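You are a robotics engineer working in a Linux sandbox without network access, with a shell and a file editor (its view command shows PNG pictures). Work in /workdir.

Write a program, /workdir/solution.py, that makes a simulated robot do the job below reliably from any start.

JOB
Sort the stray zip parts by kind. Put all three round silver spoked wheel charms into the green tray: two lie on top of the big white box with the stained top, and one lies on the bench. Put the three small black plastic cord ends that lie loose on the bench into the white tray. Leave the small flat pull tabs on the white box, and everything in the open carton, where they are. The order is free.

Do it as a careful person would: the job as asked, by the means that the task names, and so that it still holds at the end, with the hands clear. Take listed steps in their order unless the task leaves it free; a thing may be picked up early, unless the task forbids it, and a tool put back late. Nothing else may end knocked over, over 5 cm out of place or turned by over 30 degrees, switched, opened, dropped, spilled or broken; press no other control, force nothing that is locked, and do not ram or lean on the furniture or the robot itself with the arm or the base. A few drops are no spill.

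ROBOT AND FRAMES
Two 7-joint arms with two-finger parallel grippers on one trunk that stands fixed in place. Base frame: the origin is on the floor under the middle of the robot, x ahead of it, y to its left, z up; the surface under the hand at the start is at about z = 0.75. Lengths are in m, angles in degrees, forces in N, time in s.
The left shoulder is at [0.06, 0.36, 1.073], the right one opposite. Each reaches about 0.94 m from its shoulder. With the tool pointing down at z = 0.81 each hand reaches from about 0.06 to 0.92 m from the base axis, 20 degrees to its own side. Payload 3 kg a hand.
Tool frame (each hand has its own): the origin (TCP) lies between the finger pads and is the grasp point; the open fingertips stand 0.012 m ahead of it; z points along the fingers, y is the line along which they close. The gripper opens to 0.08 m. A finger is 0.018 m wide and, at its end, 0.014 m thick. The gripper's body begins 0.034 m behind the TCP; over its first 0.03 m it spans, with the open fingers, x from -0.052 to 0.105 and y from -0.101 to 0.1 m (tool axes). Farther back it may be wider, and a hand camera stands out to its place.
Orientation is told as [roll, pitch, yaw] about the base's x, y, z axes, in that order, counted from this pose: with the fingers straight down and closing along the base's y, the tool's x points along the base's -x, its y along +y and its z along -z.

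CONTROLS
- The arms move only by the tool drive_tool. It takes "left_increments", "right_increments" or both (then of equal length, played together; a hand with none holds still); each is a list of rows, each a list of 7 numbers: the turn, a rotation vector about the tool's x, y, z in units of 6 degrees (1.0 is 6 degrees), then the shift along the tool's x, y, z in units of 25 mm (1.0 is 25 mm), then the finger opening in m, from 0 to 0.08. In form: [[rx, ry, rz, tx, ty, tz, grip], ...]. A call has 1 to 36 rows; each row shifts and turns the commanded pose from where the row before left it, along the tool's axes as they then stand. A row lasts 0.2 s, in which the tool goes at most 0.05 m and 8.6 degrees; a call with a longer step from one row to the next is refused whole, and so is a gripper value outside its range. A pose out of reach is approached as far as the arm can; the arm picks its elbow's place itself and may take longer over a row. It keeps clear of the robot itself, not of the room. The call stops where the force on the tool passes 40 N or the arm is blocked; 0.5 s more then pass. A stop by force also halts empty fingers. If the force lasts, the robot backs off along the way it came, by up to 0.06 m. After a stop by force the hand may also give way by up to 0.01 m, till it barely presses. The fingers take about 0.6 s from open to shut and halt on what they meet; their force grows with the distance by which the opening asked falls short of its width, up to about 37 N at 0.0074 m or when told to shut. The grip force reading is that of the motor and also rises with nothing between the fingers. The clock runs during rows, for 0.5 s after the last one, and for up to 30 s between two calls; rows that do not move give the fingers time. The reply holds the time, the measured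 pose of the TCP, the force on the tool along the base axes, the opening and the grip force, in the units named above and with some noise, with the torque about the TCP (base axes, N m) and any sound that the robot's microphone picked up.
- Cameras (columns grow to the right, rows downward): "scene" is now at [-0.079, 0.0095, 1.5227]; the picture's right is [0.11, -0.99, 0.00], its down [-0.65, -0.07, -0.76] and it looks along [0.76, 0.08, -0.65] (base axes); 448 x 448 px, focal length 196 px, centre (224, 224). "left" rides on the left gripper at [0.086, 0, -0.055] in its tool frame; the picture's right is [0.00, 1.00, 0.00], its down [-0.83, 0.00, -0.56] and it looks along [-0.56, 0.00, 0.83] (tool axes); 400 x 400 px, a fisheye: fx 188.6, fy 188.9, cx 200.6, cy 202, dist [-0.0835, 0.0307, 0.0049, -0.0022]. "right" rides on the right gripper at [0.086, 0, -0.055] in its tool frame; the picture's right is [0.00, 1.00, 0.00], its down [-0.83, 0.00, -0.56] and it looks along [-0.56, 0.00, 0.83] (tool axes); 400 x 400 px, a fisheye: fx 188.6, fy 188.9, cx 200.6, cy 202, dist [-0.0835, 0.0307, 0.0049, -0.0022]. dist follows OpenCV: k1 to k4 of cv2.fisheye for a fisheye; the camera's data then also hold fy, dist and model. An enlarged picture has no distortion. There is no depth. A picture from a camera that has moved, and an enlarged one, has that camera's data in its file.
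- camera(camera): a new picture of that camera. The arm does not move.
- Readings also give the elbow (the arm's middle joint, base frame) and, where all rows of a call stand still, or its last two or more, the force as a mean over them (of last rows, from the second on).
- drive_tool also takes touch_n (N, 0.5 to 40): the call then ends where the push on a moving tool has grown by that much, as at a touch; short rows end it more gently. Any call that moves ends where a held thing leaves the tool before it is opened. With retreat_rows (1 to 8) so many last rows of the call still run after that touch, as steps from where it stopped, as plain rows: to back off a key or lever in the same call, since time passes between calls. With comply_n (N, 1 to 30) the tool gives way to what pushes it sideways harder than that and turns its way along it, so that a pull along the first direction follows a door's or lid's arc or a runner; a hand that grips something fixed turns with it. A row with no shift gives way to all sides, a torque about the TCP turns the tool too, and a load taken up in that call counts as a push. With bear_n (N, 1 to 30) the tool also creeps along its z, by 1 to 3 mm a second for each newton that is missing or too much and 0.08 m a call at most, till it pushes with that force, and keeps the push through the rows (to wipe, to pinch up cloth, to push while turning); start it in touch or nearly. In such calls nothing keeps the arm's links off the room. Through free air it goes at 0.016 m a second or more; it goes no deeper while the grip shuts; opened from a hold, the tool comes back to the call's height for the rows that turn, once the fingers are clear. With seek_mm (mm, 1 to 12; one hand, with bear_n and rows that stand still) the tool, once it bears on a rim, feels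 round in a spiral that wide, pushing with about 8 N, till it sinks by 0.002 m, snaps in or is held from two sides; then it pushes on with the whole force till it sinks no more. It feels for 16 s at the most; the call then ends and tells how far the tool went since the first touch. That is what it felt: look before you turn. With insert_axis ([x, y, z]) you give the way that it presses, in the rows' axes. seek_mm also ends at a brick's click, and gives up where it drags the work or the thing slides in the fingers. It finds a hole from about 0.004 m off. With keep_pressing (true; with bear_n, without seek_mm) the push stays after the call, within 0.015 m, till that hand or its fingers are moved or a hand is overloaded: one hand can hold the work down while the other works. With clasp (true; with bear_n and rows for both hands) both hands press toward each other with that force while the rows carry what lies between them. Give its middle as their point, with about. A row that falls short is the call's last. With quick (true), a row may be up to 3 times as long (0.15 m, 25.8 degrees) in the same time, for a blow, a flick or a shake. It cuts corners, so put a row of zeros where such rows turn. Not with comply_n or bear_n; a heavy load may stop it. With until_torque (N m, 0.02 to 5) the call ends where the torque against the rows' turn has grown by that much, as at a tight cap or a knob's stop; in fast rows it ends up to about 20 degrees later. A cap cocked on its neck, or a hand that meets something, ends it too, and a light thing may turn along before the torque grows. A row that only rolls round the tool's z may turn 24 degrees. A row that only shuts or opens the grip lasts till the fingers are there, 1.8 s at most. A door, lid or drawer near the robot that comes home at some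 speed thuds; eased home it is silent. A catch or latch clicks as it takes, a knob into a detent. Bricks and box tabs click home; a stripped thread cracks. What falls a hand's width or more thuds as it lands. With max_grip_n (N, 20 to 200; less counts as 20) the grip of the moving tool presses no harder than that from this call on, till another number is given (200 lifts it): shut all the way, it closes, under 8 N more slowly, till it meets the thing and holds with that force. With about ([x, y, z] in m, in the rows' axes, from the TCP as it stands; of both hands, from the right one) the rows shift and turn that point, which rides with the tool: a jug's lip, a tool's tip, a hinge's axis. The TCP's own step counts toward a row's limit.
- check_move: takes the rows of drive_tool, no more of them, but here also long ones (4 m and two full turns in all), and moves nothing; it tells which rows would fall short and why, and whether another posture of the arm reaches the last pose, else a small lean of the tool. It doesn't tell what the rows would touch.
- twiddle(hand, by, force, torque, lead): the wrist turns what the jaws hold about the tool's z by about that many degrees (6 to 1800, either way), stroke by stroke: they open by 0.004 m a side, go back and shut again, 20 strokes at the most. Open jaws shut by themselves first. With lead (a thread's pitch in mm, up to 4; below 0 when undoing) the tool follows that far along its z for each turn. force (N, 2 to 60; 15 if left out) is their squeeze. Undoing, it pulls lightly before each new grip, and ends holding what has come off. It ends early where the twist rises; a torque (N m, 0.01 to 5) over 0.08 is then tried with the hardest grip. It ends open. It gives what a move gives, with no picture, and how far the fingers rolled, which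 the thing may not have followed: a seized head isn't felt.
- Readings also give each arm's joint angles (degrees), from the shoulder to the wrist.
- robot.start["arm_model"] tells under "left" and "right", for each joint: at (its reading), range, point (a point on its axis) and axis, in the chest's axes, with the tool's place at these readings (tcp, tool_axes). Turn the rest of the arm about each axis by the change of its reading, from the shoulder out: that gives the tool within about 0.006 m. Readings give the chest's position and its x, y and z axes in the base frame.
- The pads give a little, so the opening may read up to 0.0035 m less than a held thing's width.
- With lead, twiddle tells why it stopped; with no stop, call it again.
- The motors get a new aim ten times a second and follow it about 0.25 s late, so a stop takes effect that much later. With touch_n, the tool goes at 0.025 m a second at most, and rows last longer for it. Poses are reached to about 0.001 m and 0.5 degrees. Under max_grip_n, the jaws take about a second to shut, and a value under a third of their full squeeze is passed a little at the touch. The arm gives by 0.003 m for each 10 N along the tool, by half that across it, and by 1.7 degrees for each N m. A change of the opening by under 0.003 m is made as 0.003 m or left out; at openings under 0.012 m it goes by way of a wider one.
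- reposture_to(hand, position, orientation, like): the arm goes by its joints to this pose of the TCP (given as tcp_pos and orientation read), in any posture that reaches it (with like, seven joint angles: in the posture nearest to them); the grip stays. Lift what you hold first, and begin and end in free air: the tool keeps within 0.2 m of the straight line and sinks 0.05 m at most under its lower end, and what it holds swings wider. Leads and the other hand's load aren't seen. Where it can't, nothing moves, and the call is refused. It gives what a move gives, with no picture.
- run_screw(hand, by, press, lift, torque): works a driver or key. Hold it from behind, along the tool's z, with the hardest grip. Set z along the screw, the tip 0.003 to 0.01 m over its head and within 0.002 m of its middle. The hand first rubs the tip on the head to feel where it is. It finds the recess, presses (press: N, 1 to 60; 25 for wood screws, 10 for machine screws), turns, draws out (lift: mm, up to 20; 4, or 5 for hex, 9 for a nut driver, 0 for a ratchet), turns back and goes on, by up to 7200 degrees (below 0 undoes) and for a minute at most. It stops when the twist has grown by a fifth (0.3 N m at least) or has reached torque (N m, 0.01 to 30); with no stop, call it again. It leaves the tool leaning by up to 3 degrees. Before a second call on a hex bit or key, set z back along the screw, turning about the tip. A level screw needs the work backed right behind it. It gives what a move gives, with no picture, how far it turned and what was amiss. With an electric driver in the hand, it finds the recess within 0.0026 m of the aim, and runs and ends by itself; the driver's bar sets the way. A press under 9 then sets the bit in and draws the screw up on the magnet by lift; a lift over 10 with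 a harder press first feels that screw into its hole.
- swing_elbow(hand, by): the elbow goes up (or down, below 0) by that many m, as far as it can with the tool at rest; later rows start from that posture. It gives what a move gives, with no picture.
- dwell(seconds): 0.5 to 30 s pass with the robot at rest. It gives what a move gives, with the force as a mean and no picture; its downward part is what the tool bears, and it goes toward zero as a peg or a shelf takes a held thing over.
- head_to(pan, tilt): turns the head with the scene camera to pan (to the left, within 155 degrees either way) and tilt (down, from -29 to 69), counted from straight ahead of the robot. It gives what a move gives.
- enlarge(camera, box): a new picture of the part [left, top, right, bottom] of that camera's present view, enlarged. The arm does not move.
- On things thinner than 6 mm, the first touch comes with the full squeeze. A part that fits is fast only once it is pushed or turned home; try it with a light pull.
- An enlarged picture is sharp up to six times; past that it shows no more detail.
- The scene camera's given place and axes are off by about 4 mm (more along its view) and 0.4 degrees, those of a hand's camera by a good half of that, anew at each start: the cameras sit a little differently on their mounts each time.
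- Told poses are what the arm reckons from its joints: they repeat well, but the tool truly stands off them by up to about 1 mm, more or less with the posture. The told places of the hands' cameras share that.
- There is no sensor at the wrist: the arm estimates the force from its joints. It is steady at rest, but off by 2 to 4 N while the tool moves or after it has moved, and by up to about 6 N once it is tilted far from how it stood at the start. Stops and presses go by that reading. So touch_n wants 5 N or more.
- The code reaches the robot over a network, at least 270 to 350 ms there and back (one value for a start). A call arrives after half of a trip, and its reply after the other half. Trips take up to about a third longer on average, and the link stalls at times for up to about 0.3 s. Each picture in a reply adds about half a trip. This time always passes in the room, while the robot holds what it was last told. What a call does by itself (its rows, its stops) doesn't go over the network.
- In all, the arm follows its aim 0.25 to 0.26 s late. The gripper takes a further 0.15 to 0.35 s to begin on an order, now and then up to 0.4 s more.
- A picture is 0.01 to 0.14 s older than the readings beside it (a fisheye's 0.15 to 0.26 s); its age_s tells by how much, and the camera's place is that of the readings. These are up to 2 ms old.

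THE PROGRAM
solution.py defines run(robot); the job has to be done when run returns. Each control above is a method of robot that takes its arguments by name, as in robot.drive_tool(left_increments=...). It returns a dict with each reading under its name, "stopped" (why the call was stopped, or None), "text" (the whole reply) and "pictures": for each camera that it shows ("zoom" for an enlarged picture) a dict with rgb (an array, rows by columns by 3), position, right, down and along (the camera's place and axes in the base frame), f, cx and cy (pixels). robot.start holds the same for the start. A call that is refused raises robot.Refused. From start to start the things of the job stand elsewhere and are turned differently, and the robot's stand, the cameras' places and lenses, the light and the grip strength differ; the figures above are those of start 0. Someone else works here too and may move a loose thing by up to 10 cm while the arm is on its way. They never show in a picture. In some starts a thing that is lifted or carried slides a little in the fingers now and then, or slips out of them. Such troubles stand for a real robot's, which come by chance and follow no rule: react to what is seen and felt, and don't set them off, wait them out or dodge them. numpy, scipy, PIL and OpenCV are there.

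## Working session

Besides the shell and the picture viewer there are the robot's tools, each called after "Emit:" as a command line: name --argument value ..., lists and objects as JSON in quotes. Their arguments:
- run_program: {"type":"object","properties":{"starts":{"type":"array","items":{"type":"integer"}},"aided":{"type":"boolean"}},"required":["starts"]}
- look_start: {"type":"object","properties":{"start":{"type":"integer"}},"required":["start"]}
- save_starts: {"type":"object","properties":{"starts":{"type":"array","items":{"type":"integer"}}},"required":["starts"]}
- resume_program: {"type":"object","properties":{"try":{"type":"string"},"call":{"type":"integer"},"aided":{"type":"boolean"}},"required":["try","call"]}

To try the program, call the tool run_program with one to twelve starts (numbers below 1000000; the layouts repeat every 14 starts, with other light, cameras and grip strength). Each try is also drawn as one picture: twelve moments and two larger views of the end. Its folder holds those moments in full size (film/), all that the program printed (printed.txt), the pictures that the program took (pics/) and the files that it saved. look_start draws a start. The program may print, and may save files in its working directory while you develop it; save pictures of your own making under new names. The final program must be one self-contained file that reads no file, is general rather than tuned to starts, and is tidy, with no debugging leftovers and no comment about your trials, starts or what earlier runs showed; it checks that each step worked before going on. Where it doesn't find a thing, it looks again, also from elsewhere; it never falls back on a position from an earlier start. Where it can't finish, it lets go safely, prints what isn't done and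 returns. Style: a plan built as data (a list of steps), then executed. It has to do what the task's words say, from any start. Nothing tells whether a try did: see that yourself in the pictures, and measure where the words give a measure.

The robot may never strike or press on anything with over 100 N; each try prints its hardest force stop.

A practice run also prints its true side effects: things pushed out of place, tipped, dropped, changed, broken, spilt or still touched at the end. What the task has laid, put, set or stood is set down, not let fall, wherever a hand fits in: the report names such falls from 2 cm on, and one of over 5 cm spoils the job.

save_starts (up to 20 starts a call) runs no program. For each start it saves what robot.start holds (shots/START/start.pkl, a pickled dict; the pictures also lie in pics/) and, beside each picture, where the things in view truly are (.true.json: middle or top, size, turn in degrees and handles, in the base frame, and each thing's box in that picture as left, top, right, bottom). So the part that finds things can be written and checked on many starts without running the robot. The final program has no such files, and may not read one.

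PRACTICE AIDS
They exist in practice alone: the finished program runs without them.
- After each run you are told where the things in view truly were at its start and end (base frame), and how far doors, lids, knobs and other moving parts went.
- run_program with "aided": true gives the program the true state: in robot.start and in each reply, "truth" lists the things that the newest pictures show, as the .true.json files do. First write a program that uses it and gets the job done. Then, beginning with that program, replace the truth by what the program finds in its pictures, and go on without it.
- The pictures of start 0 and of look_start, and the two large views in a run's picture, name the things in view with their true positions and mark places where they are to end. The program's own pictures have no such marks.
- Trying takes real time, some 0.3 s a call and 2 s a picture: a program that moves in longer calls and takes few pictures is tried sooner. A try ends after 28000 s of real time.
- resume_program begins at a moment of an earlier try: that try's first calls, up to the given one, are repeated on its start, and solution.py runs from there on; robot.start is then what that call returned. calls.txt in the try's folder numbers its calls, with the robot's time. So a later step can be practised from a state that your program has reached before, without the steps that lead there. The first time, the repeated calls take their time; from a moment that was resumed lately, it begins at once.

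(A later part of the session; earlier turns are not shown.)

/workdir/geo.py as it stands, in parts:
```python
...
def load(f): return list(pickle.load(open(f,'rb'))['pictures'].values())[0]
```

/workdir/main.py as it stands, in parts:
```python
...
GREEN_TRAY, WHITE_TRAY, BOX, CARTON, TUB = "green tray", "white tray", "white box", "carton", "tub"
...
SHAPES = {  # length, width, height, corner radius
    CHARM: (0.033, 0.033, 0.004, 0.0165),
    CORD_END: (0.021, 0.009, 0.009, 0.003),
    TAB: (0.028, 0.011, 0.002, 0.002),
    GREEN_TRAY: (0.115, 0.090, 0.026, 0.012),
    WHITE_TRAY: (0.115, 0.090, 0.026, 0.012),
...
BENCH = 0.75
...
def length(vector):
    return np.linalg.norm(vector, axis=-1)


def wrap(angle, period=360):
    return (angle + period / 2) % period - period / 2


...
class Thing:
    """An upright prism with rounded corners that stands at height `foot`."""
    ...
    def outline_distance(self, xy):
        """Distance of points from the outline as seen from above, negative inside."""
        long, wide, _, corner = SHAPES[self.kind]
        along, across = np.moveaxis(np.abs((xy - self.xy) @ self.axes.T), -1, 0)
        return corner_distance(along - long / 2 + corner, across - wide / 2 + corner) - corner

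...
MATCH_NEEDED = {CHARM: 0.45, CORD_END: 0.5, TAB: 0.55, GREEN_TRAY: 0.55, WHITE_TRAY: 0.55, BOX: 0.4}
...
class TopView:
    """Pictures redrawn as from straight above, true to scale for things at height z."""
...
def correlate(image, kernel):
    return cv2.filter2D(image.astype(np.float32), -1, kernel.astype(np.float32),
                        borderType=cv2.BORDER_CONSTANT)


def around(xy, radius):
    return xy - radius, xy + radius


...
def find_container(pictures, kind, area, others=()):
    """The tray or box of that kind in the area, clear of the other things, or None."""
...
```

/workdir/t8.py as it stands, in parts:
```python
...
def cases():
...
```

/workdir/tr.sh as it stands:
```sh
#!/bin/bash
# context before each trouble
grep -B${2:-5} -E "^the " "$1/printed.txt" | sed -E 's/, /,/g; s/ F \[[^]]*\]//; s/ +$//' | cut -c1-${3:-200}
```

```bash
cd /workdir && sed -E 's/, /,/g; s/ F \[[^]]*\]//; s/ +$//' runs/014_start63/printed.txt | sed -n '4,48p' | cut -c1-230; echo; ./tr.sh runs/014_start58 12 230; echo;  sed -E 's/, /,/g; s/ F \[[^]]*\]//; s/ +$//' runs/014_start67/printed.txt | grep -B12 -A22 "did not close" | cut -c1-260
```

```text
   #10 t25.2 r 25 - [0.8106,-0.0303,1.0086] [0.0,11.9,165.4] w 0.0799 e -0.242 q [18,57,16,44,-22,72,-134]
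  SURVEY 14.7s [('whitex',0.8727,-0.0523,-2,0.75,0.49),('carton',0.875,-0.3427,-2,0.75,1.0),('greeny',0.5345,0.2735,82,0.75,0.92),('whitey',0.5145,-0.04,74,0.75,0.91)]
   parts [('cord d',0.6004,0.1272,-157,0.75,0.77),('cord d',0.6526,0.0017,136,0.75,0.73),('cord d',0.611,-0.2338,140,0.75,0.73),('wheelm',0.6204,-0.0838,0,0.75,0.68),('wheelm',0.8868,-0.0107,0,0.84,0.64),('wheelm',0.7743,0.0626,0,
   tabs [(0.9037,-0.1193,10,0.84,0.68),(0.9033,-0.1448,61,0.84,0.63)]
pick_up: wheel charm,right hand
   SLOW drive_tool 11
   #12 t47.8 r 12 - [0.6196,-0.0837,0.823] [0.2,0.1,164.3] w 0.05 e -0.302 q [7,36,20,110,-19,38,-126]
  LOOK #13 0.5s [ 0.6204 -0.0838] [('cord d',0.6525,0.0054,116,0.75,0.73),('wheelm',0.6164,-0.087,0,0.75,0.68)]
  MOVE [0.6164,-0.087,0.762,164.14,0.0] 0.049 0.0 None
   #14 t50.2 r 1 - [0.6163,-0.0874,0.7964] [-0.2,-0.1,164.3] w 0.05 e -0.301 q [7,38,19,110,-20,35,-125]
   #15 t52.3 r 6 T [0.6166,-0.0867,0.7672] [-0.2,-0.1,163.8] w 0.05 e -0.293 q [9,42,16,109,-20,32,-124]
   #16 t54.7 r 11 T [0.617,-0.0861,0.7624] [0.3,0.1,163.8] w 0.05 e -0.291 q [10,42,16,108,-21,32,-124] stopped in row 7 (right hand): touch
   #17 t56.8 r 2 - [0.617,-0.0861,0.7624] [0.3,0.1,163.8] w 0.0322 e -0.291 q [10,42,16,108,-21,32,-124]
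   #18 t58.2 r 3 - [0.6165,-0.087,0.7972] [-0.2,-0.1,163.7] w 0.0322 e -0.299 q [8,38,18,110,-19,35,-125]
put_in_tray: wheel charm,right hand
   #19 t60.3 r swing - [0.6168,-0.0862,0.7974] [-0.1,-0.1,163.8] w 0.0322 e -0.262 q [21,36,5,111,-5,33,-134]
   #20 t64.8 r 17 - [0.4861,0.3074,0.8073] [0.0,8.0,143.6] w 0.0322 e -0.082 q [59,70,1,46,-10,65,-80]
  LOOK #21 2.3s [0.5345 0.2735] [('greeny',0.5275,0.2635,84,0.75,0.92)]
   #22 t70.1 r 4 - [0.4892,0.3075,0.8085] [0.0,8.1,131.0] w 0.0322 e -0.08 q [59,74,-1,37,-7,72,-70]
  LOOK #23 2.2s [0.5275 0.2635] [('greeny',0.5335,0.2785,80,0.75,0.92)]
   #24 t75.5 r 4 - [0.4874,0.313,0.8075] [0.0,8.1,143.3] w 0.0322 e -0.08 q [59,73,1,40,-10,68,-80]
  LOOK #25 2.4s [0.5335 0.2785] [('greeny',0.5279,0.2639,84,0.75,0.92)]
   #26 t81.1 r 4 - [0.4901,0.3073,0.8083] [-0.1,4.2,131.1] w 0.0322 e -0.083 q [59,71,-1,43,-3,67,-72]
  LOOK #27 2.1s [0.5279 0.2639] [('greeny',0.5324,0.2774,80,0.75,0.92)]
   #28 t86.2 r 4 - [0.4856,0.3125,0.8074] [-0.1,7.6,143.6] w 0.0322 e -0.079 q [60,72,-1,42,-7,67,-81]
  LOOK #29 2.2s [0.5324 0.2774] [('greeny',0.5269,0.2639,84,0.75,0.92)]
the green tray is seen in another place each time
   SLOW drive_tool 9
   #30 t93.4 r 12 - [0.5604,0.0605,0.7978] [0.2,0.4,139.4] w 0.0322 e -0.19 q [39,40,1,102,-2,37,-98]
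  MOVE [0.5609,0.0605,0.7624,139.4506,0.0] 0.0322 1.39 None
   #31 t94.5 r 1 - [0.5612,0.0603,0.7983] [0.1,-0.3,139.4] w 0.0322 e -0.191 q [39,40,2,102,-1,38,-99]
   #32 t96.7 r 7 T [0.5613,0.06,0.768] [-0.2,0.1,139.4] w 0.0322 e -0.184 q [39,44,1,101,-2,34,-98]
   #33 t99.3 r 11 T [0.5609,0.061,0.7622] [-0.1,0.1,139.4] w 0.0322 e -0.183 q [39,45,1,101,-2,34,-98] stopped in row 9 (right hand): touch
   #34 t100.4 r 1 - [0.561,0.0609,0.7648] [-0.2,0.1,139.4] w 0.0322 e -0.184 q [39,44,2,101,-2,34,-98]
   #35 t102.1 r 2 - [0.5607,0.0606,0.7641] [0.1,-0.2,139.4] w 0.0372 e -0.184 q [38,44,2,101,-2,35,-98]
   #36 t103.9 r 4 - [0.5605,0.0604,0.8085] [0.1,-0.2,139.4] w 0.0372 e -0.195 q [38,39,2,103,-2,38,-98]
   #37 t106.1 r 5 - [0.514,0.0959,0.8702] [-0.3,12.1,141.9] w 0.0372 e -0.184 q [50,31,-3,107,-15,42,-83]
  LOOK #38 0.5s [0.5597 0.0601] [('cord d',0.6006,0.1282,-152,0.75,0.77),('wheelm',0.5626,0.0607,0,0.75,0.68),('cord d',0.6553,-0.0013,125,0.75,0.73)]
   #39 t109.1 r 6 - [0.4791,0.0608,0.9996] [0.1,12.4,142.0] w 0.0372 e -0.251 q [50,12,-2,115,-15,54,-85]
   #40 t112.3 r repos - [0.5199,-0.3009,1.28] [0.1,0.0,0.2] w 0.0372 e -0.36 q [7,-16,0,105,0,91,7]
   SLOW drive_tool 13
   #48 t135.9 r 25 - [0.8123,-0.0319,1.0095] [0.3,12.1,165.1] w 0.0372 e -0.24 q [19,58,16,42,-22,73,-134]
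  SURVEY 16.1s [('whitex',0.8737,-0.0543,-2,0.75,0.49),('carton',0.874,-0.3446,-2,0.75,1.0),('greeny',0.533,0.273,82,0.75,0.91),('whitey',0.5135,-0.04,74,0.75,0.92)]
   parts [('cord d',0.5992,0.1267,-157,0.75,0.76),('cord d',0.6512,0.001,139,0.75,0.73),('cord d',0.6093,-0.2339,138,0.75,0.72),('wheelm',0.774,0.0618,0,0.84,0.69),('wheelm',0.8861,-0.0123,0,0.84,0.63),('wheelm',0.5605,0.0601,0,0.
   tabs [(0.9027,-0.1193,10,0.84,0.69),(0.8397,-0.1713,160,0.84,0.55),(0.9033,-0.1478,61,0.84,0.65)]

   #43 t131.0 r 1 - [0.5974,0.142,0.8027] [0.1,0.0,5.1] w 0.0313 e -0.181 q [32,54,15,77,-15,50,46]
   #44 t133.3 r 7 T [0.5966,0.1425,0.7715] [0.1,0.1,5.1] w 0.0313 e -0.176 q [33,58,14,76,-16,48,46]
   #45 t136.1 r 10 T [0.5972,0.1428,0.7673] [0.1,0.0,5.1] w 0.0313 e -0.175 q [33,58,14,75,-16,48,46] stopped in row 10 (right hand): touch
   #46 t137.1 r 1 - [0.5965,0.1424,0.7695] [-0.4,0.1,5.1] w 0.0313 e -0.174 q [33,58,14,75,-16,49,46]
   #47 t138.7 r 2 - [0.5965,0.1425,0.7693] [-0.4,0.1,5.1] w 0.0363 e -0.174 q [33,58,14,75,-16,49,46]
   #48 t140.3 r 4 - [0.5966,0.1424,0.8136] [0.1,0.0,5.1] w 0.0363 e -0.182 q [32,53,14,78,-15,51,46]
   #49 t142.5 r 5 - [0.6237,0.1424,0.8699] [0.1,11.9,2.9] w 0.0363 e -0.176 q [31,62,17,52,-8,77,40]
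  LOOK #50 1.7s [0.5659 0.1394] [('greeny',0.5644,0.1384,5,0.75,0.96),('wheelm',0.5335,0.1388,0,0.754,0.65),('cord d',0.6151,0.0077,167,0.75,0.71),('wheelm',0.5996,0.1435,0,0.754,0.59)]
pick_up: wheel charm,right hand
   SLOW drive_tool 9
   #51 t151.1 r 27 - [0.8781,-0.076,0.8992] [0.0,41.9,-173.5] w 0.0493 e -0.307 q [4,61,22,65,-62,22,-127]
  LOOK #52 2.1s [ 0.9196 -0.0697] [('wheelm',0.9251,-0.0711,0,0.84,0.65)]
the right hand has no clear way to the wheel charm

   #51 t143.6 r repos - [0.52,-0.2999,1.2801] [-0.1,0.0,-0.1] w 0.037 e -0.361 q [8,-16,0,105,0,91,8]
   #52 t149.5 l 21 - [0.8621,0.0546,0.9042] [0.1,-33.9,-52.0] w 0.0486 e 0.289 q [9,60,17,63,10,32,-46]
  LOOK #53 2.5s [0.8819 0.027 ] [('wheelm',0.8749,0.0351,0,0.84,0.62)]
   #54 t154.2 l 4 - [0.855,0.0504,0.9087] [-0.4,-26.1,-39.5] w 0.0486 e 0.263 q [16,58,6,61,7,37,-26]
  LOOK #55 2.2s [0.8749 0.0351] [('wheelm',0.8764,0.033,0,0.84,0.62)]
  MOVE [0.877,0.0323,0.8548,-45.8287,28.0] 0.049 3.53 None
   #56 t158.1 l 1 - [0.877,0.0328,0.8894] [0.1,-27.9,-45.9] w 0.0486 e 0.255 q [16,70,9,42,6,44,-32]
   #57 t160.1 l 6 T [0.8772,0.0325,0.8604] [0.3,-28.0,-45.9] w 0.0486 e 0.253 q [17,74,9,39,6,42,-32]
   #58 t162.6 l 11 T [0.8772,0.0328,0.8551] [0.2,-28.0,-45.9] w 0.0486 e 0.253 q [17,75,9,38,6,42,-32] stopped in row 8 (left hand): touch
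   #59 t165.2 l 2 - [0.8772,0.0327,0.8549] [-0.3,-28.1,-45.7] w 0.0007 e 0.253 q [17,76,9,37,6,43,-32]
   #60 t167.0 l 2 - [0.8773,0.0326,0.8551] [-0.3,-28.1,-45.7] w 0.0494 e 0.253 q [17,76,9,37,6,43,-32]
   #61 t168.4 l 2 - [0.8769,0.0328,0.8899] [0.1,-27.8,-45.8] w 0.0494 e 0.255 q [16,70,9,42,6,44,-32]
the jaws did not close on the wheel charm
   #62 t170.9 l 5 - [0.8301,0.0502,0.9998] [0.2,-27.9,-45.8] w 0.0494 e 0.28 q [13,45,10,71,8,39,-32]
   #63 t173.6 l repos - [0.5202,0.2992,1.28] [0.0,-0.2,0.2] w 0.0494 e 0.361 q [8,-16,0,105,0,90,8]
   SLOW drive_tool 14
   #71 t192.4 r 23 - [0.8204,-0.0725,1.0097] [-0.1,11.9,149.9] w 0.037 e -0.252 q [17,56,13,44,-21,74,-122]
  SURVEY 11.8s [('whitex',0.8727,-0.0983,-2,0.75,0.58),('carton',0.8728,-0.3886,-2,0.75,1.0),('greeny',0.5595,0.24,75,0.75,0.89),('whitey',0.512,-0.0425,87,0.75,0.92)]
   parts [('cord d',0.5902,-0.1242,161,0.75,0.75),('cord d',0.5476,0.0605,-159,0.75,0.72),('cord d',0.6423,-0.0082,125,0.75,0.71),('wheelm',0.5495,0.2123,0,0.754,0.7),('wheelm',0.5592,0.2525,0,0.754,0.67),('wheelm',0.8935,0.0156,0,0.84,0.63)]
   tabs [(0.9047,-0.1663,10,0.84,0.74),(0.8437,-0.2163,160,0.84,0.71),(0.9017,-0.1913,60,0.84,0.66)]
pick_up: wheel charm,left hand
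   SLOW reposture_to 12
   #73 t205.3 r repos - [0.5196,-0.2999,1.2799] [-0.2,0.0,0.0] w 0.037 e -0.362 q [8,-16,0,105,0,91,8]
   SLOW drive_tool 11
   #74 t212.9 l 30 - [0.8576,0.0288,0.9022] [0.1,35.9,157.2] w 0.0494 e 0.297 q [5,61,26,66,-40,24,-159]
   #75 t214.0 l 1 - [0.8606,0.0283,0.9035] [0.1,35.9,157.7] w 0.0494 e 0.295 q [5,62,26,64,-40,24,-159]
  LOOK #76 2.1s [0.8935 0.0156] [('wheelm',0.8932,0.0168,0,0.84,0.63)]
  MOVE [0.8928,0.017,0.855,-202.3867,-36.0] 0.049 4.5 None
   #77 t218.0 l 2 - [0.8929,0.0178,0.8899] [0.1,35.9,157.7] w 0.0494 e 0.265 q [10,75,28,42,-37,32,-167]
   #78 t220.0 l 6 T [0.8931,0.0164,0.8598] [0.1,35.9,157.7] w 0.0494 e 0.257 q [12,80,27,37,-36,32,-168]
   #79 t222.7 l 10 T [0.8934,0.0173,0.855] [-0.2,36.3,157.5] w 0.0494 e 0.257 q [12,80,27,37,-37,31,-168] stopped in row 9 (left hand): touch
   #80 t224.8 l 2 - [0.8933,0.0171,0.8549] [-0.1,36.2,157.5] w 0.0313 e 0.256 q [12,80,27,37,-36,31,-168]
   #81 t226.2 l 3 - [0.8932,0.0172,0.8894] [-0.2,36.2,157.5] w 0.0313 e 0.264 q [10,75,27,42,-37,32,-167]
put_in_tray: wheel charm,left hand
   SLOW drive_tool 9
```

```bash
cd /workdir && cat > t20.py <<'E'
from t8 import *
L=[e for e in pickle.load(open('runs/014_start63/log.pkl','rb')) if e['n'] in(21,23,25)]
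ims=[];raw=[]
for e in L:
    P=e['pictures']; p=P[0]; print(e['n'],p.get('age_s'),np.round(p['position'],4),np.round(p['along'],3),e['pose'].round(4),[(t['name'],t['centre'],t['yaw']) for t in e['truth'] if 'green' in t['name']])
    v=TopView(P,around(np.array([.533,.27]),.1),BENCH+.026,.0005); a=v.rgb.astype(np.uint8).copy(); a[~v.shown]//=2
    t=Thing(GREEN_TRAY,np.array([.533,.27]),82); a[np.abs(t.outline_distance(v.xy))<.0003]=(255,255,0)
    f=find_container(P,GREEN_TRAY,around(t.xy,.19)); print(f); a[np.abs(f.outline_distance(v.xy))<.0003]=(255,0,0)
    ims.append(a[:400,:400]); raw.append(p['rgb'])
cv2.imwrite('pics/v.png',np.vstack([np.hstack(raw),np.hstack(ims)])[:,:,::-1])
E
python t20.py
```

```text
21 0.233 [0.5484 0.2621 0.8732] [-0.356  0.263 -0.897] [  0.4861   0.3074   0.8073 143.6     -8.    ] [('green sorting tray', [0.533, 0.27, 0.763], -98.0)]
Thing(kind='green tray', xy=array([0.53248459, 0.27698459]), yaw=80.0, foot=0.75, score=0.8208678960800171)
23 0.251 [0.5403 0.2498 0.8745] [-0.29   0.334 -0.897] [  0.4892   0.3075   0.8085 131.      -8.1   ] [('green sorting tray', [0.533, 0.27, 0.763], -98.0)]
Thing(kind='green tray', xy=array([0.53348459, 0.27798459]), yaw=79.0, foot=0.75, score=0.8570707440376282)
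25 0.249 [0.5493 0.2674 0.874 ] [-0.354  0.263 -0.898] [  0.4874   0.313    0.8075 143.3     -8.1   ] [('green sorting tray', [0.533, 0.27, 0.763], -98.0)]
Thing(kind='green tray', xy=array([0.52748459, 0.26398459]), yaw=84.0, foot=0.75, score=0.8521553874015808)
```

View /workdir/pics/v.png

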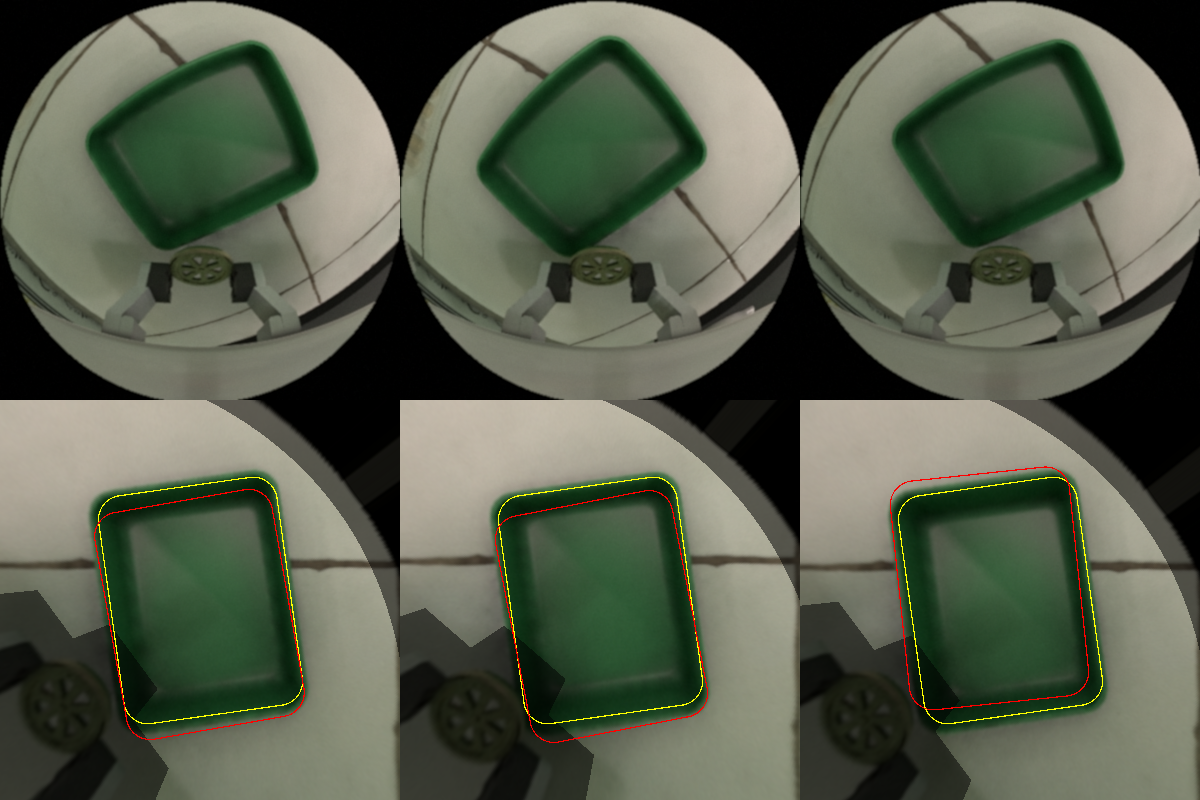

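```bash
cd /workdir && cat t8.py
```

```text
import pickle,glob,sys,numpy as np
from multiprocessing import Pool
from main import *
NAME={GREEN_TRAY:'green sorting tray',WHITE_TRAY:'white sorting tray'}
def cases():
    out=[]
    for d in sorted(glob.glob('runs/0[01][0-9]_*/log.pkl')):
        if int(d[5:8])<9: continue
        L=pickle.load(open(d,'rb')); last={}
        for e in L:
            for t in e['truth']: last[t['name']]=t
            if e['kind']=='hand' and e.get('floor')==BENCH:
                k=[Thing(*t) for t in pickle.loads(e['scene'])[:4]]
                for i in(2,3):
                    tr=last[NAME[k[i].kind]]
                    if k[i].outline_distance(e['xy'])<.1: out.append((d[5:-8],e['n'],e['pictures'],k[i],[o for o in k if o is not k[i]],np.array(tr['centre'][:2]),tr['yaw'],length(e['xy']-k[i].xy)<1e-6))
    return out
def share(p,t):
    pts=t.xy+np.array([[a*.0575,b*.045] for a,b in [(x,s) for x in np.linspace(-1,1,9) for s in(-1,1)]+[(s,y) for y in np.linspace(-1,1,7) for s in(-1,1)]])@t.axes
    return project(p,np.c_[pts,0*pts[:,0]+t.top])[2].mean()
def one(c):
    d,n,P,t,oth,xy,yaw,target=c
    f=find_container(P,t.kind,around(t.xy,.19),oth)
    return (d,n,t.kind[0],target,share(P[0],t),share(P[0],f) if f else 0,f.score if f else 0,length(f.xy-xy) if f else -1,wrap(f.yaw-yaw,180) if f else 0,length(t.xy-xy))
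if __name__=='__main__':
    C=cases(); print(len(C))
    with Pool(2) as p: R=p.map(one,C)
    pickle.dump(R,open('pics/t8.pkl','wb'))
    for r in R:
        if r[7]<0 or r[7]>.0065 or abs(r[8])>4: print(r[0],r[1],r[2],'T' if r[3] else '-','bel.share %.2f found.share %.2f score %.2f err %.4f yaw %.0f prior %.3f'%r[4:])
    for k in 'gw':
        for tg in(True,False):
            ok=[r for r in R if r[2]==k and r[3]==tg and 0<=r[7]<.02]
            print(k,tg,len(ok),'score',np.percentile([r[6] for r in ok],[0,5,50]).round(2),'err',np.percentile([r[7] for r in ok],[50,90,100]).round(4),'share',np.percentile([r[5] for r in ok],[0,5,50]).round(2))
```

```bash
cd /workdir && cat > t21.py <<'E'
import os; os.environ['OMP_NUM_THREADS']='1'; os.environ['OPENBLAS_NUM_THREADS']='1'
from t8 import *
import main
cv2.setNumThreads(1)
def mk(k,size,floor=1e-4):
    def edges(self):
        smooth = cv2.GaussianBlur(np.log(self.rgb + 20), (0, 0), 0.8)
        down, right = np.gradient(smooth, axis=(0, 1))
        slope = ((right + 1j * down) ** 2).mean(-1)
        inside = ndimage.binary_erosion(self.shown, iterations=2)
        noise = np.median(np.abs(slope[inside])) if inside.any() else 1
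        slope = ndimage.gaussian_filter(slope * inside, 0.8)
        return slope / (np.abs(slope) + 4 * noise + floor + k*ndimage.maximum_filter(np.abs(slope),size))
    return edges
V={'base':mk(0,3),'k.1s7':mk(.1,7),'k.2s11':mk(.2,11),'k.1s21':mk(.1,21),'k.3s7':mk(.3,7)}
def two(c):
    d,n,P,t,oth,xy,yaw,target=c; out=[]
    for v in V.values():
        TopView.edges=v
        main.MATCH_NEEDED[t.kind]=0.1
        f=find_container(P,t.kind,around(t.xy,.12),oth)
        out.append((f.score,length(f.xy-xy),wrap(f.yaw-yaw,180)) if f else (0,1,0))
    return d,n,t.kind[0],out
if __name__=='__main__':
    C=[c for c in cases() if c[-1] and int(c[0][:3])>=11]; print(len(C))
    C=[c for i,c in enumerate(C) if i%2==0 or c[0].endswith('63')]
    with Pool(2) as p: R=p.map(two,C)
    pickle.dump(R,open('pics/t21.pkl','wb'))
    for k in 'gw':
        A=np.array([r[3] for r in R if r[2]==k]); print(k,len(A))
        for i,n in enumerate(V): print('  %-8s'%n,'score',np.percentile(A[:,i,0],[0,5,50]).round(2),'err',(1000*np.percentile(A[:,i,1],[50,90,97,100])).round(1),'yaw',np.percentile(abs(A[:,i,2]),[50,90,100]))
E
time python t21.py
```

```text
448
Still running in the background as job /tmp/bash_jobs.1000/fdcf4369b721 (pid 5069).
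```

```bash
cat /tmp/bash_jobs.1000/fdcf4369b721/stdout /tmp/bash_jobs.1000/fdcf4369b721/stderr
```

```text
448
g 121
  base     score [0.75 0.84 0.95] err [2.5 4.5 8.  8.6] yaw [0. 1. 2.]
  k.1s7    score [0.56 0.64 0.81] err [2.5 4.5 8.8 9.4] yaw [0. 1. 1.]
  k.2s11   score [0.44 0.51 0.7 ] err [ 2.5  4.7  9.  10.4] yaw [0. 1. 1.]
  k.1s21   score [0.5  0.59 0.79] err [ 2.5  4.5  8.1 10.3] yaw [0. 1. 3.]
  k.3s7    score [0.42 0.48 0.64] err [2.5 4.6 8.  9.9] yaw [0. 1. 1.]
w 113
  base     score [0.53 0.62 0.82] err [ 2.2  4.8  7.  21.6] yaw [0. 1. 1.]
  k.1s7    score [0.44 0.49 0.68] err [ 2.2  5.1  8.3 20. ] yaw [0. 1. 2.]
  k.2s11   score [0.36 0.4  0.58] err [ 2.2  5.7  9.  20.6] yaw [0. 1. 2.]
  k.1s21   score [0.4  0.45 0.64] err [ 2.2  4.9  8.7 20. ] yaw [0. 1. 2.]
  k.3s7    score [0.34 0.37 0.53] err [ 2.5  5.7  9.5 20.6] yaw [0. 1. 2.]

real	11m17.602s
user	21m49.233s
sys	0m4.265s
```

```bash
cd /workdir && python - <<'E'
import pickle,numpy as np
R=pickle.load(open('pics/t21.pkl','rb'))
for r in R:
    A=np.array(r[3])
    if A[:,1].max()>.0062: print(r[0],r[1],r[2],(A[:,1]*1000).round(1),A[:,0].round(2))
E
```

```text
011_start10 86 w [6.2 7.2 6.5 7.2 7.2] [0.61 0.49 0.39 0.42 0.37]
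011_start4 91 w [21.6 20.  20.6 20.  20.6] [0.68 0.56 0.52 0.52 0.48]
012_start34 66 w [7.  9.7 9.4 8.4 9.7] [0.67 0.52 0.41 0.46 0.41]
012_start34 82 w [6.9 6.7 8.2 7.1 8. ] [0.65 0.49 0.4  0.46 0.38]
012_start34 98 w [8.  9.2 9.  9.2 9.2] [0.53 0.44 0.36 0.4  0.34]
012_start34 102 w [7.9 8.9 8.9 8.9 9.9] [0.55 0.46 0.38 0.41 0.36]
012_start38 87 w [6.5 6.5 6.5 6.5 6.5] [0.85 0.72 0.6  0.67 0.55]
013_start46 99 w [ 6.9  6.3 15.  12.7 16.5] [0.63 0.5  0.42 0.44 0.39]
014_start59 25 g [6.4 6.5 7.  5.7 6.7] [0.75 0.56 0.44 0.5  0.42]
014_start63 21 g [8.  8.9 9.2 8.  9.9] [0.83 0.64 0.53 0.57 0.5 ]
014_start63 23 g [ 8.5  8.  10.3  8.2  8.4] [0.86 0.69 0.59 0.62 0.55]
014_start63 25 g [7.9 9.  8.4 8.7 7.7] [0.85 0.67 0.56 0.61 0.51]
014_start63 27 g [ 6.9  9.  10.4  7.7  7.3] [0.85 0.68 0.59 0.62 0.54]
014_start63 29 g [8.6 8.7 8.7 8.7 8.4] [0.85 0.66 0.55 0.6  0.5 ]
014_start63 61 g [ 8.1  9.4 10.3 10.3  9.4] [0.83 0.71 0.61 0.63 0.56]
014_start63 100 g [5.7 5.6 8.9 5.6 5.6] [0.76 0.62 0.51 0.55 0.48]
014_start63 103 g [3.  3.1 6.4 1.7 2.3] [0.87 0.64 0.52 0.6  0.49]
```

```bash
cd /workdir && cat > t22.py <<'E'
import os; os.environ['OMP_NUM_THREADS']='1'; os.environ['OPENBLAS_NUM_THREADS']='1'
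from t8 import *
import main
cv2.setNumThreads(1)
def om(self, edges, kind, yaw, inset, sig):
    offsets = self.offsets(np.hypot(*SHAPES[kind][:2]) / 2 + 3 * self.cell)
    distance = Thing(kind, np.zeros(2), yaw).outline_distance(offsets) + inset
    down, right = np.gradient(distance)
    weight = np.exp(-0.5 * (distance / sig) ** 2)
    weight /= weight.sum()
    normal = np.exp(2j * np.arctan2(down, right))
    match = correlate(edges.real, weight * normal.real) + correlate(edges.imag, weight * normal.imag)
    return match if self.shown.all() else match / np.maximum(correlate(self.shown, weight), 0.8)
INS=[(-.002,.001),(-.001,.001),(0,.001),(.001,.001),(.00225,.001),(.0035,.001),(0,.002),(.001,.002)]
def two(c):
    d,n,P,t,oth,xy,yaw,target=c; out=[]
    v=TopView(P,around(xy,.1),BENCH+.026); e=v.edges(); near=length(v.xy-xy)<.025
    for ins,sig in INS:
        S=np.array([om(v,e,t.kind,yaw+k,ins,sig)*near for k in(-3,-1.5,0,1.5,3)]); i=np.unravel_index(S.argmax(),S.shape)
        out.append((S[i],length(v.xy[i[1:]]-xy),(i[0]-2)*1.5))
    return d,n,t.kind[0],out
if __name__=='__main__':
    C=[c for c in cases() if c[-1] and int(c[0][:3])>=11]; print(len(C))
    C=[c for i,c in enumerate(C) if i%2==0 or c[0].endswith('63')]
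    with Pool(2) as p: R=p.map(two,C)
    pickle.dump(R,open('pics/t22.pkl','wb'))
    for k in 'gw':
        A=np.array([r[3] for r in R if r[2]==k]); print(k,len(A))
        def rep(n,B): print('  %-18s'%(n,),'score',np.percentile(B[:,0],[0,5,50]).round(2),'err',(1000*np.percentile(B[:,1],[50,90,97,100])).round(1),'yaw',np.percentile(abs(B[:,2]),[50,90,100]))
        for i,n in enumerate(INS): rep(n,A[:,i])
        for sel in([0,2,4],[1,3,5],[2,4],[1,4]):
            B=A[:,sel]; rep(sel,B[np.arange(len(B)),B[:,:,0].argmax(1)])
E
time python t22.py
```

```text
448
g 121
  (-0.002, 0.001)    score [0.49 0.55 0.7 ] err [ 3.2  7.8  9.9 10.8] yaw [0.  1.5 3. ]
  (-0.001, 0.001)    score [0.53 0.58 0.84] err [ 2.2  6.1  8.1 10.8] yaw [0.  1.5 3. ]
  (0, 0.001)         score [0.57 0.67 0.92] err [2.2 4.1 6.1 7.3] yaw [0. 0. 3.]
  (0.001, 0.001)     score [0.7  0.81 0.95] err [2.2 4.1 5.  8.1] yaw [0.  0.  1.5]
  (0.00225, 0.001)   score [0.77 0.85 0.96] err [2.2 4.5 7.9 8.5] yaw [0. 0. 3.]
  (0.0035, 0.001)    score [0.73 0.8  0.95] err [ 2.8  6.3  8.5 10.3] yaw [0. 0. 3.]
  (0, 0.002)         score [0.54 0.64 0.85] err [2.2 4.1 5.6 7.8] yaw [0.  1.5 3. ]
  (0.001, 0.002)     score [0.66 0.74 0.9 ] err [2.2 4.1 5.  8.1] yaw [0.  0.  1.5]
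  [0, 2, 4]          score [0.85 0.91 0.96] err [2.2 4.  4.5 5. ] yaw [0.  0.  1.5]
  [1, 3, 5]          score [0.88 0.93 0.96] err [2.2 4.  4.5 5. ] yaw [0.  0.  1.5]
  [2, 4]             score [0.85 0.89 0.96] err [2.2 4.  4.5 5. ] yaw [0.  0.  1.5]
  [1, 4]             score [0.85 0.91 0.96] err [2.2 4.  4.3 5. ] yaw [0.  0.  1.5]
w 113
  (-0.002, 0.001)    score [0.42 0.46 0.56] err [ 7.2 12.6 15.2 20.9] yaw [0.  1.5 3. ]
  (-0.001, 0.001)    score [0.45 0.48 0.6 ] err [ 5.1  9.2 11.4 14.9] yaw [0.  1.5 3. ]
  (0, 0.001)         score [0.46 0.5  0.67] err [ 3.6  7.9 11.  15.8] yaw [0.  1.5 3. ]
  (0.001, 0.001)     score [0.5  0.53 0.78] err [ 2.2  6.   9.8 17.1] yaw [0.  1.5 3. ]
  (0.00225, 0.001)   score [0.56 0.65 0.83] err [ 2.2  4.5  7.2 22. ] yaw [0.  1.5 1.5]
  (0.0035, 0.001)    score [0.6  0.69 0.83] err [ 2.2  4.5  6.2 20.6] yaw [0.  0.  1.5]
  (0, 0.002)         score [0.42 0.47 0.63] err [ 3.6  7.7 12.  17.1] yaw [0.  1.5 3. ]
  (0.001, 0.002)     score [0.46 0.5  0.71] err [ 2.8  6.3 10.1 18. ] yaw [0.  1.5 1.5]
  [0, 2, 4]          score [0.56 0.65 0.83] err [ 2.2  4.5  7.5 15.2] yaw [0.  1.5 1.5]
  [1, 3, 5]          score [0.68 0.73 0.84] err [ 2.   4.4  5.9 14.9] yaw [0.  0.  1.5]
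  [2, 4]             score [0.56 0.65 0.83] err [ 2.2  4.5  7.5 15.8] yaw [0.  1.5 1.5]
  [1, 4]             score [0.56 0.65 0.83] err [ 2.2  4.5  7.5 14.9] yaw [0.  1.5 1.5]
real	3m53.976s
user	7m24.729s
sys	0m3.475s
```

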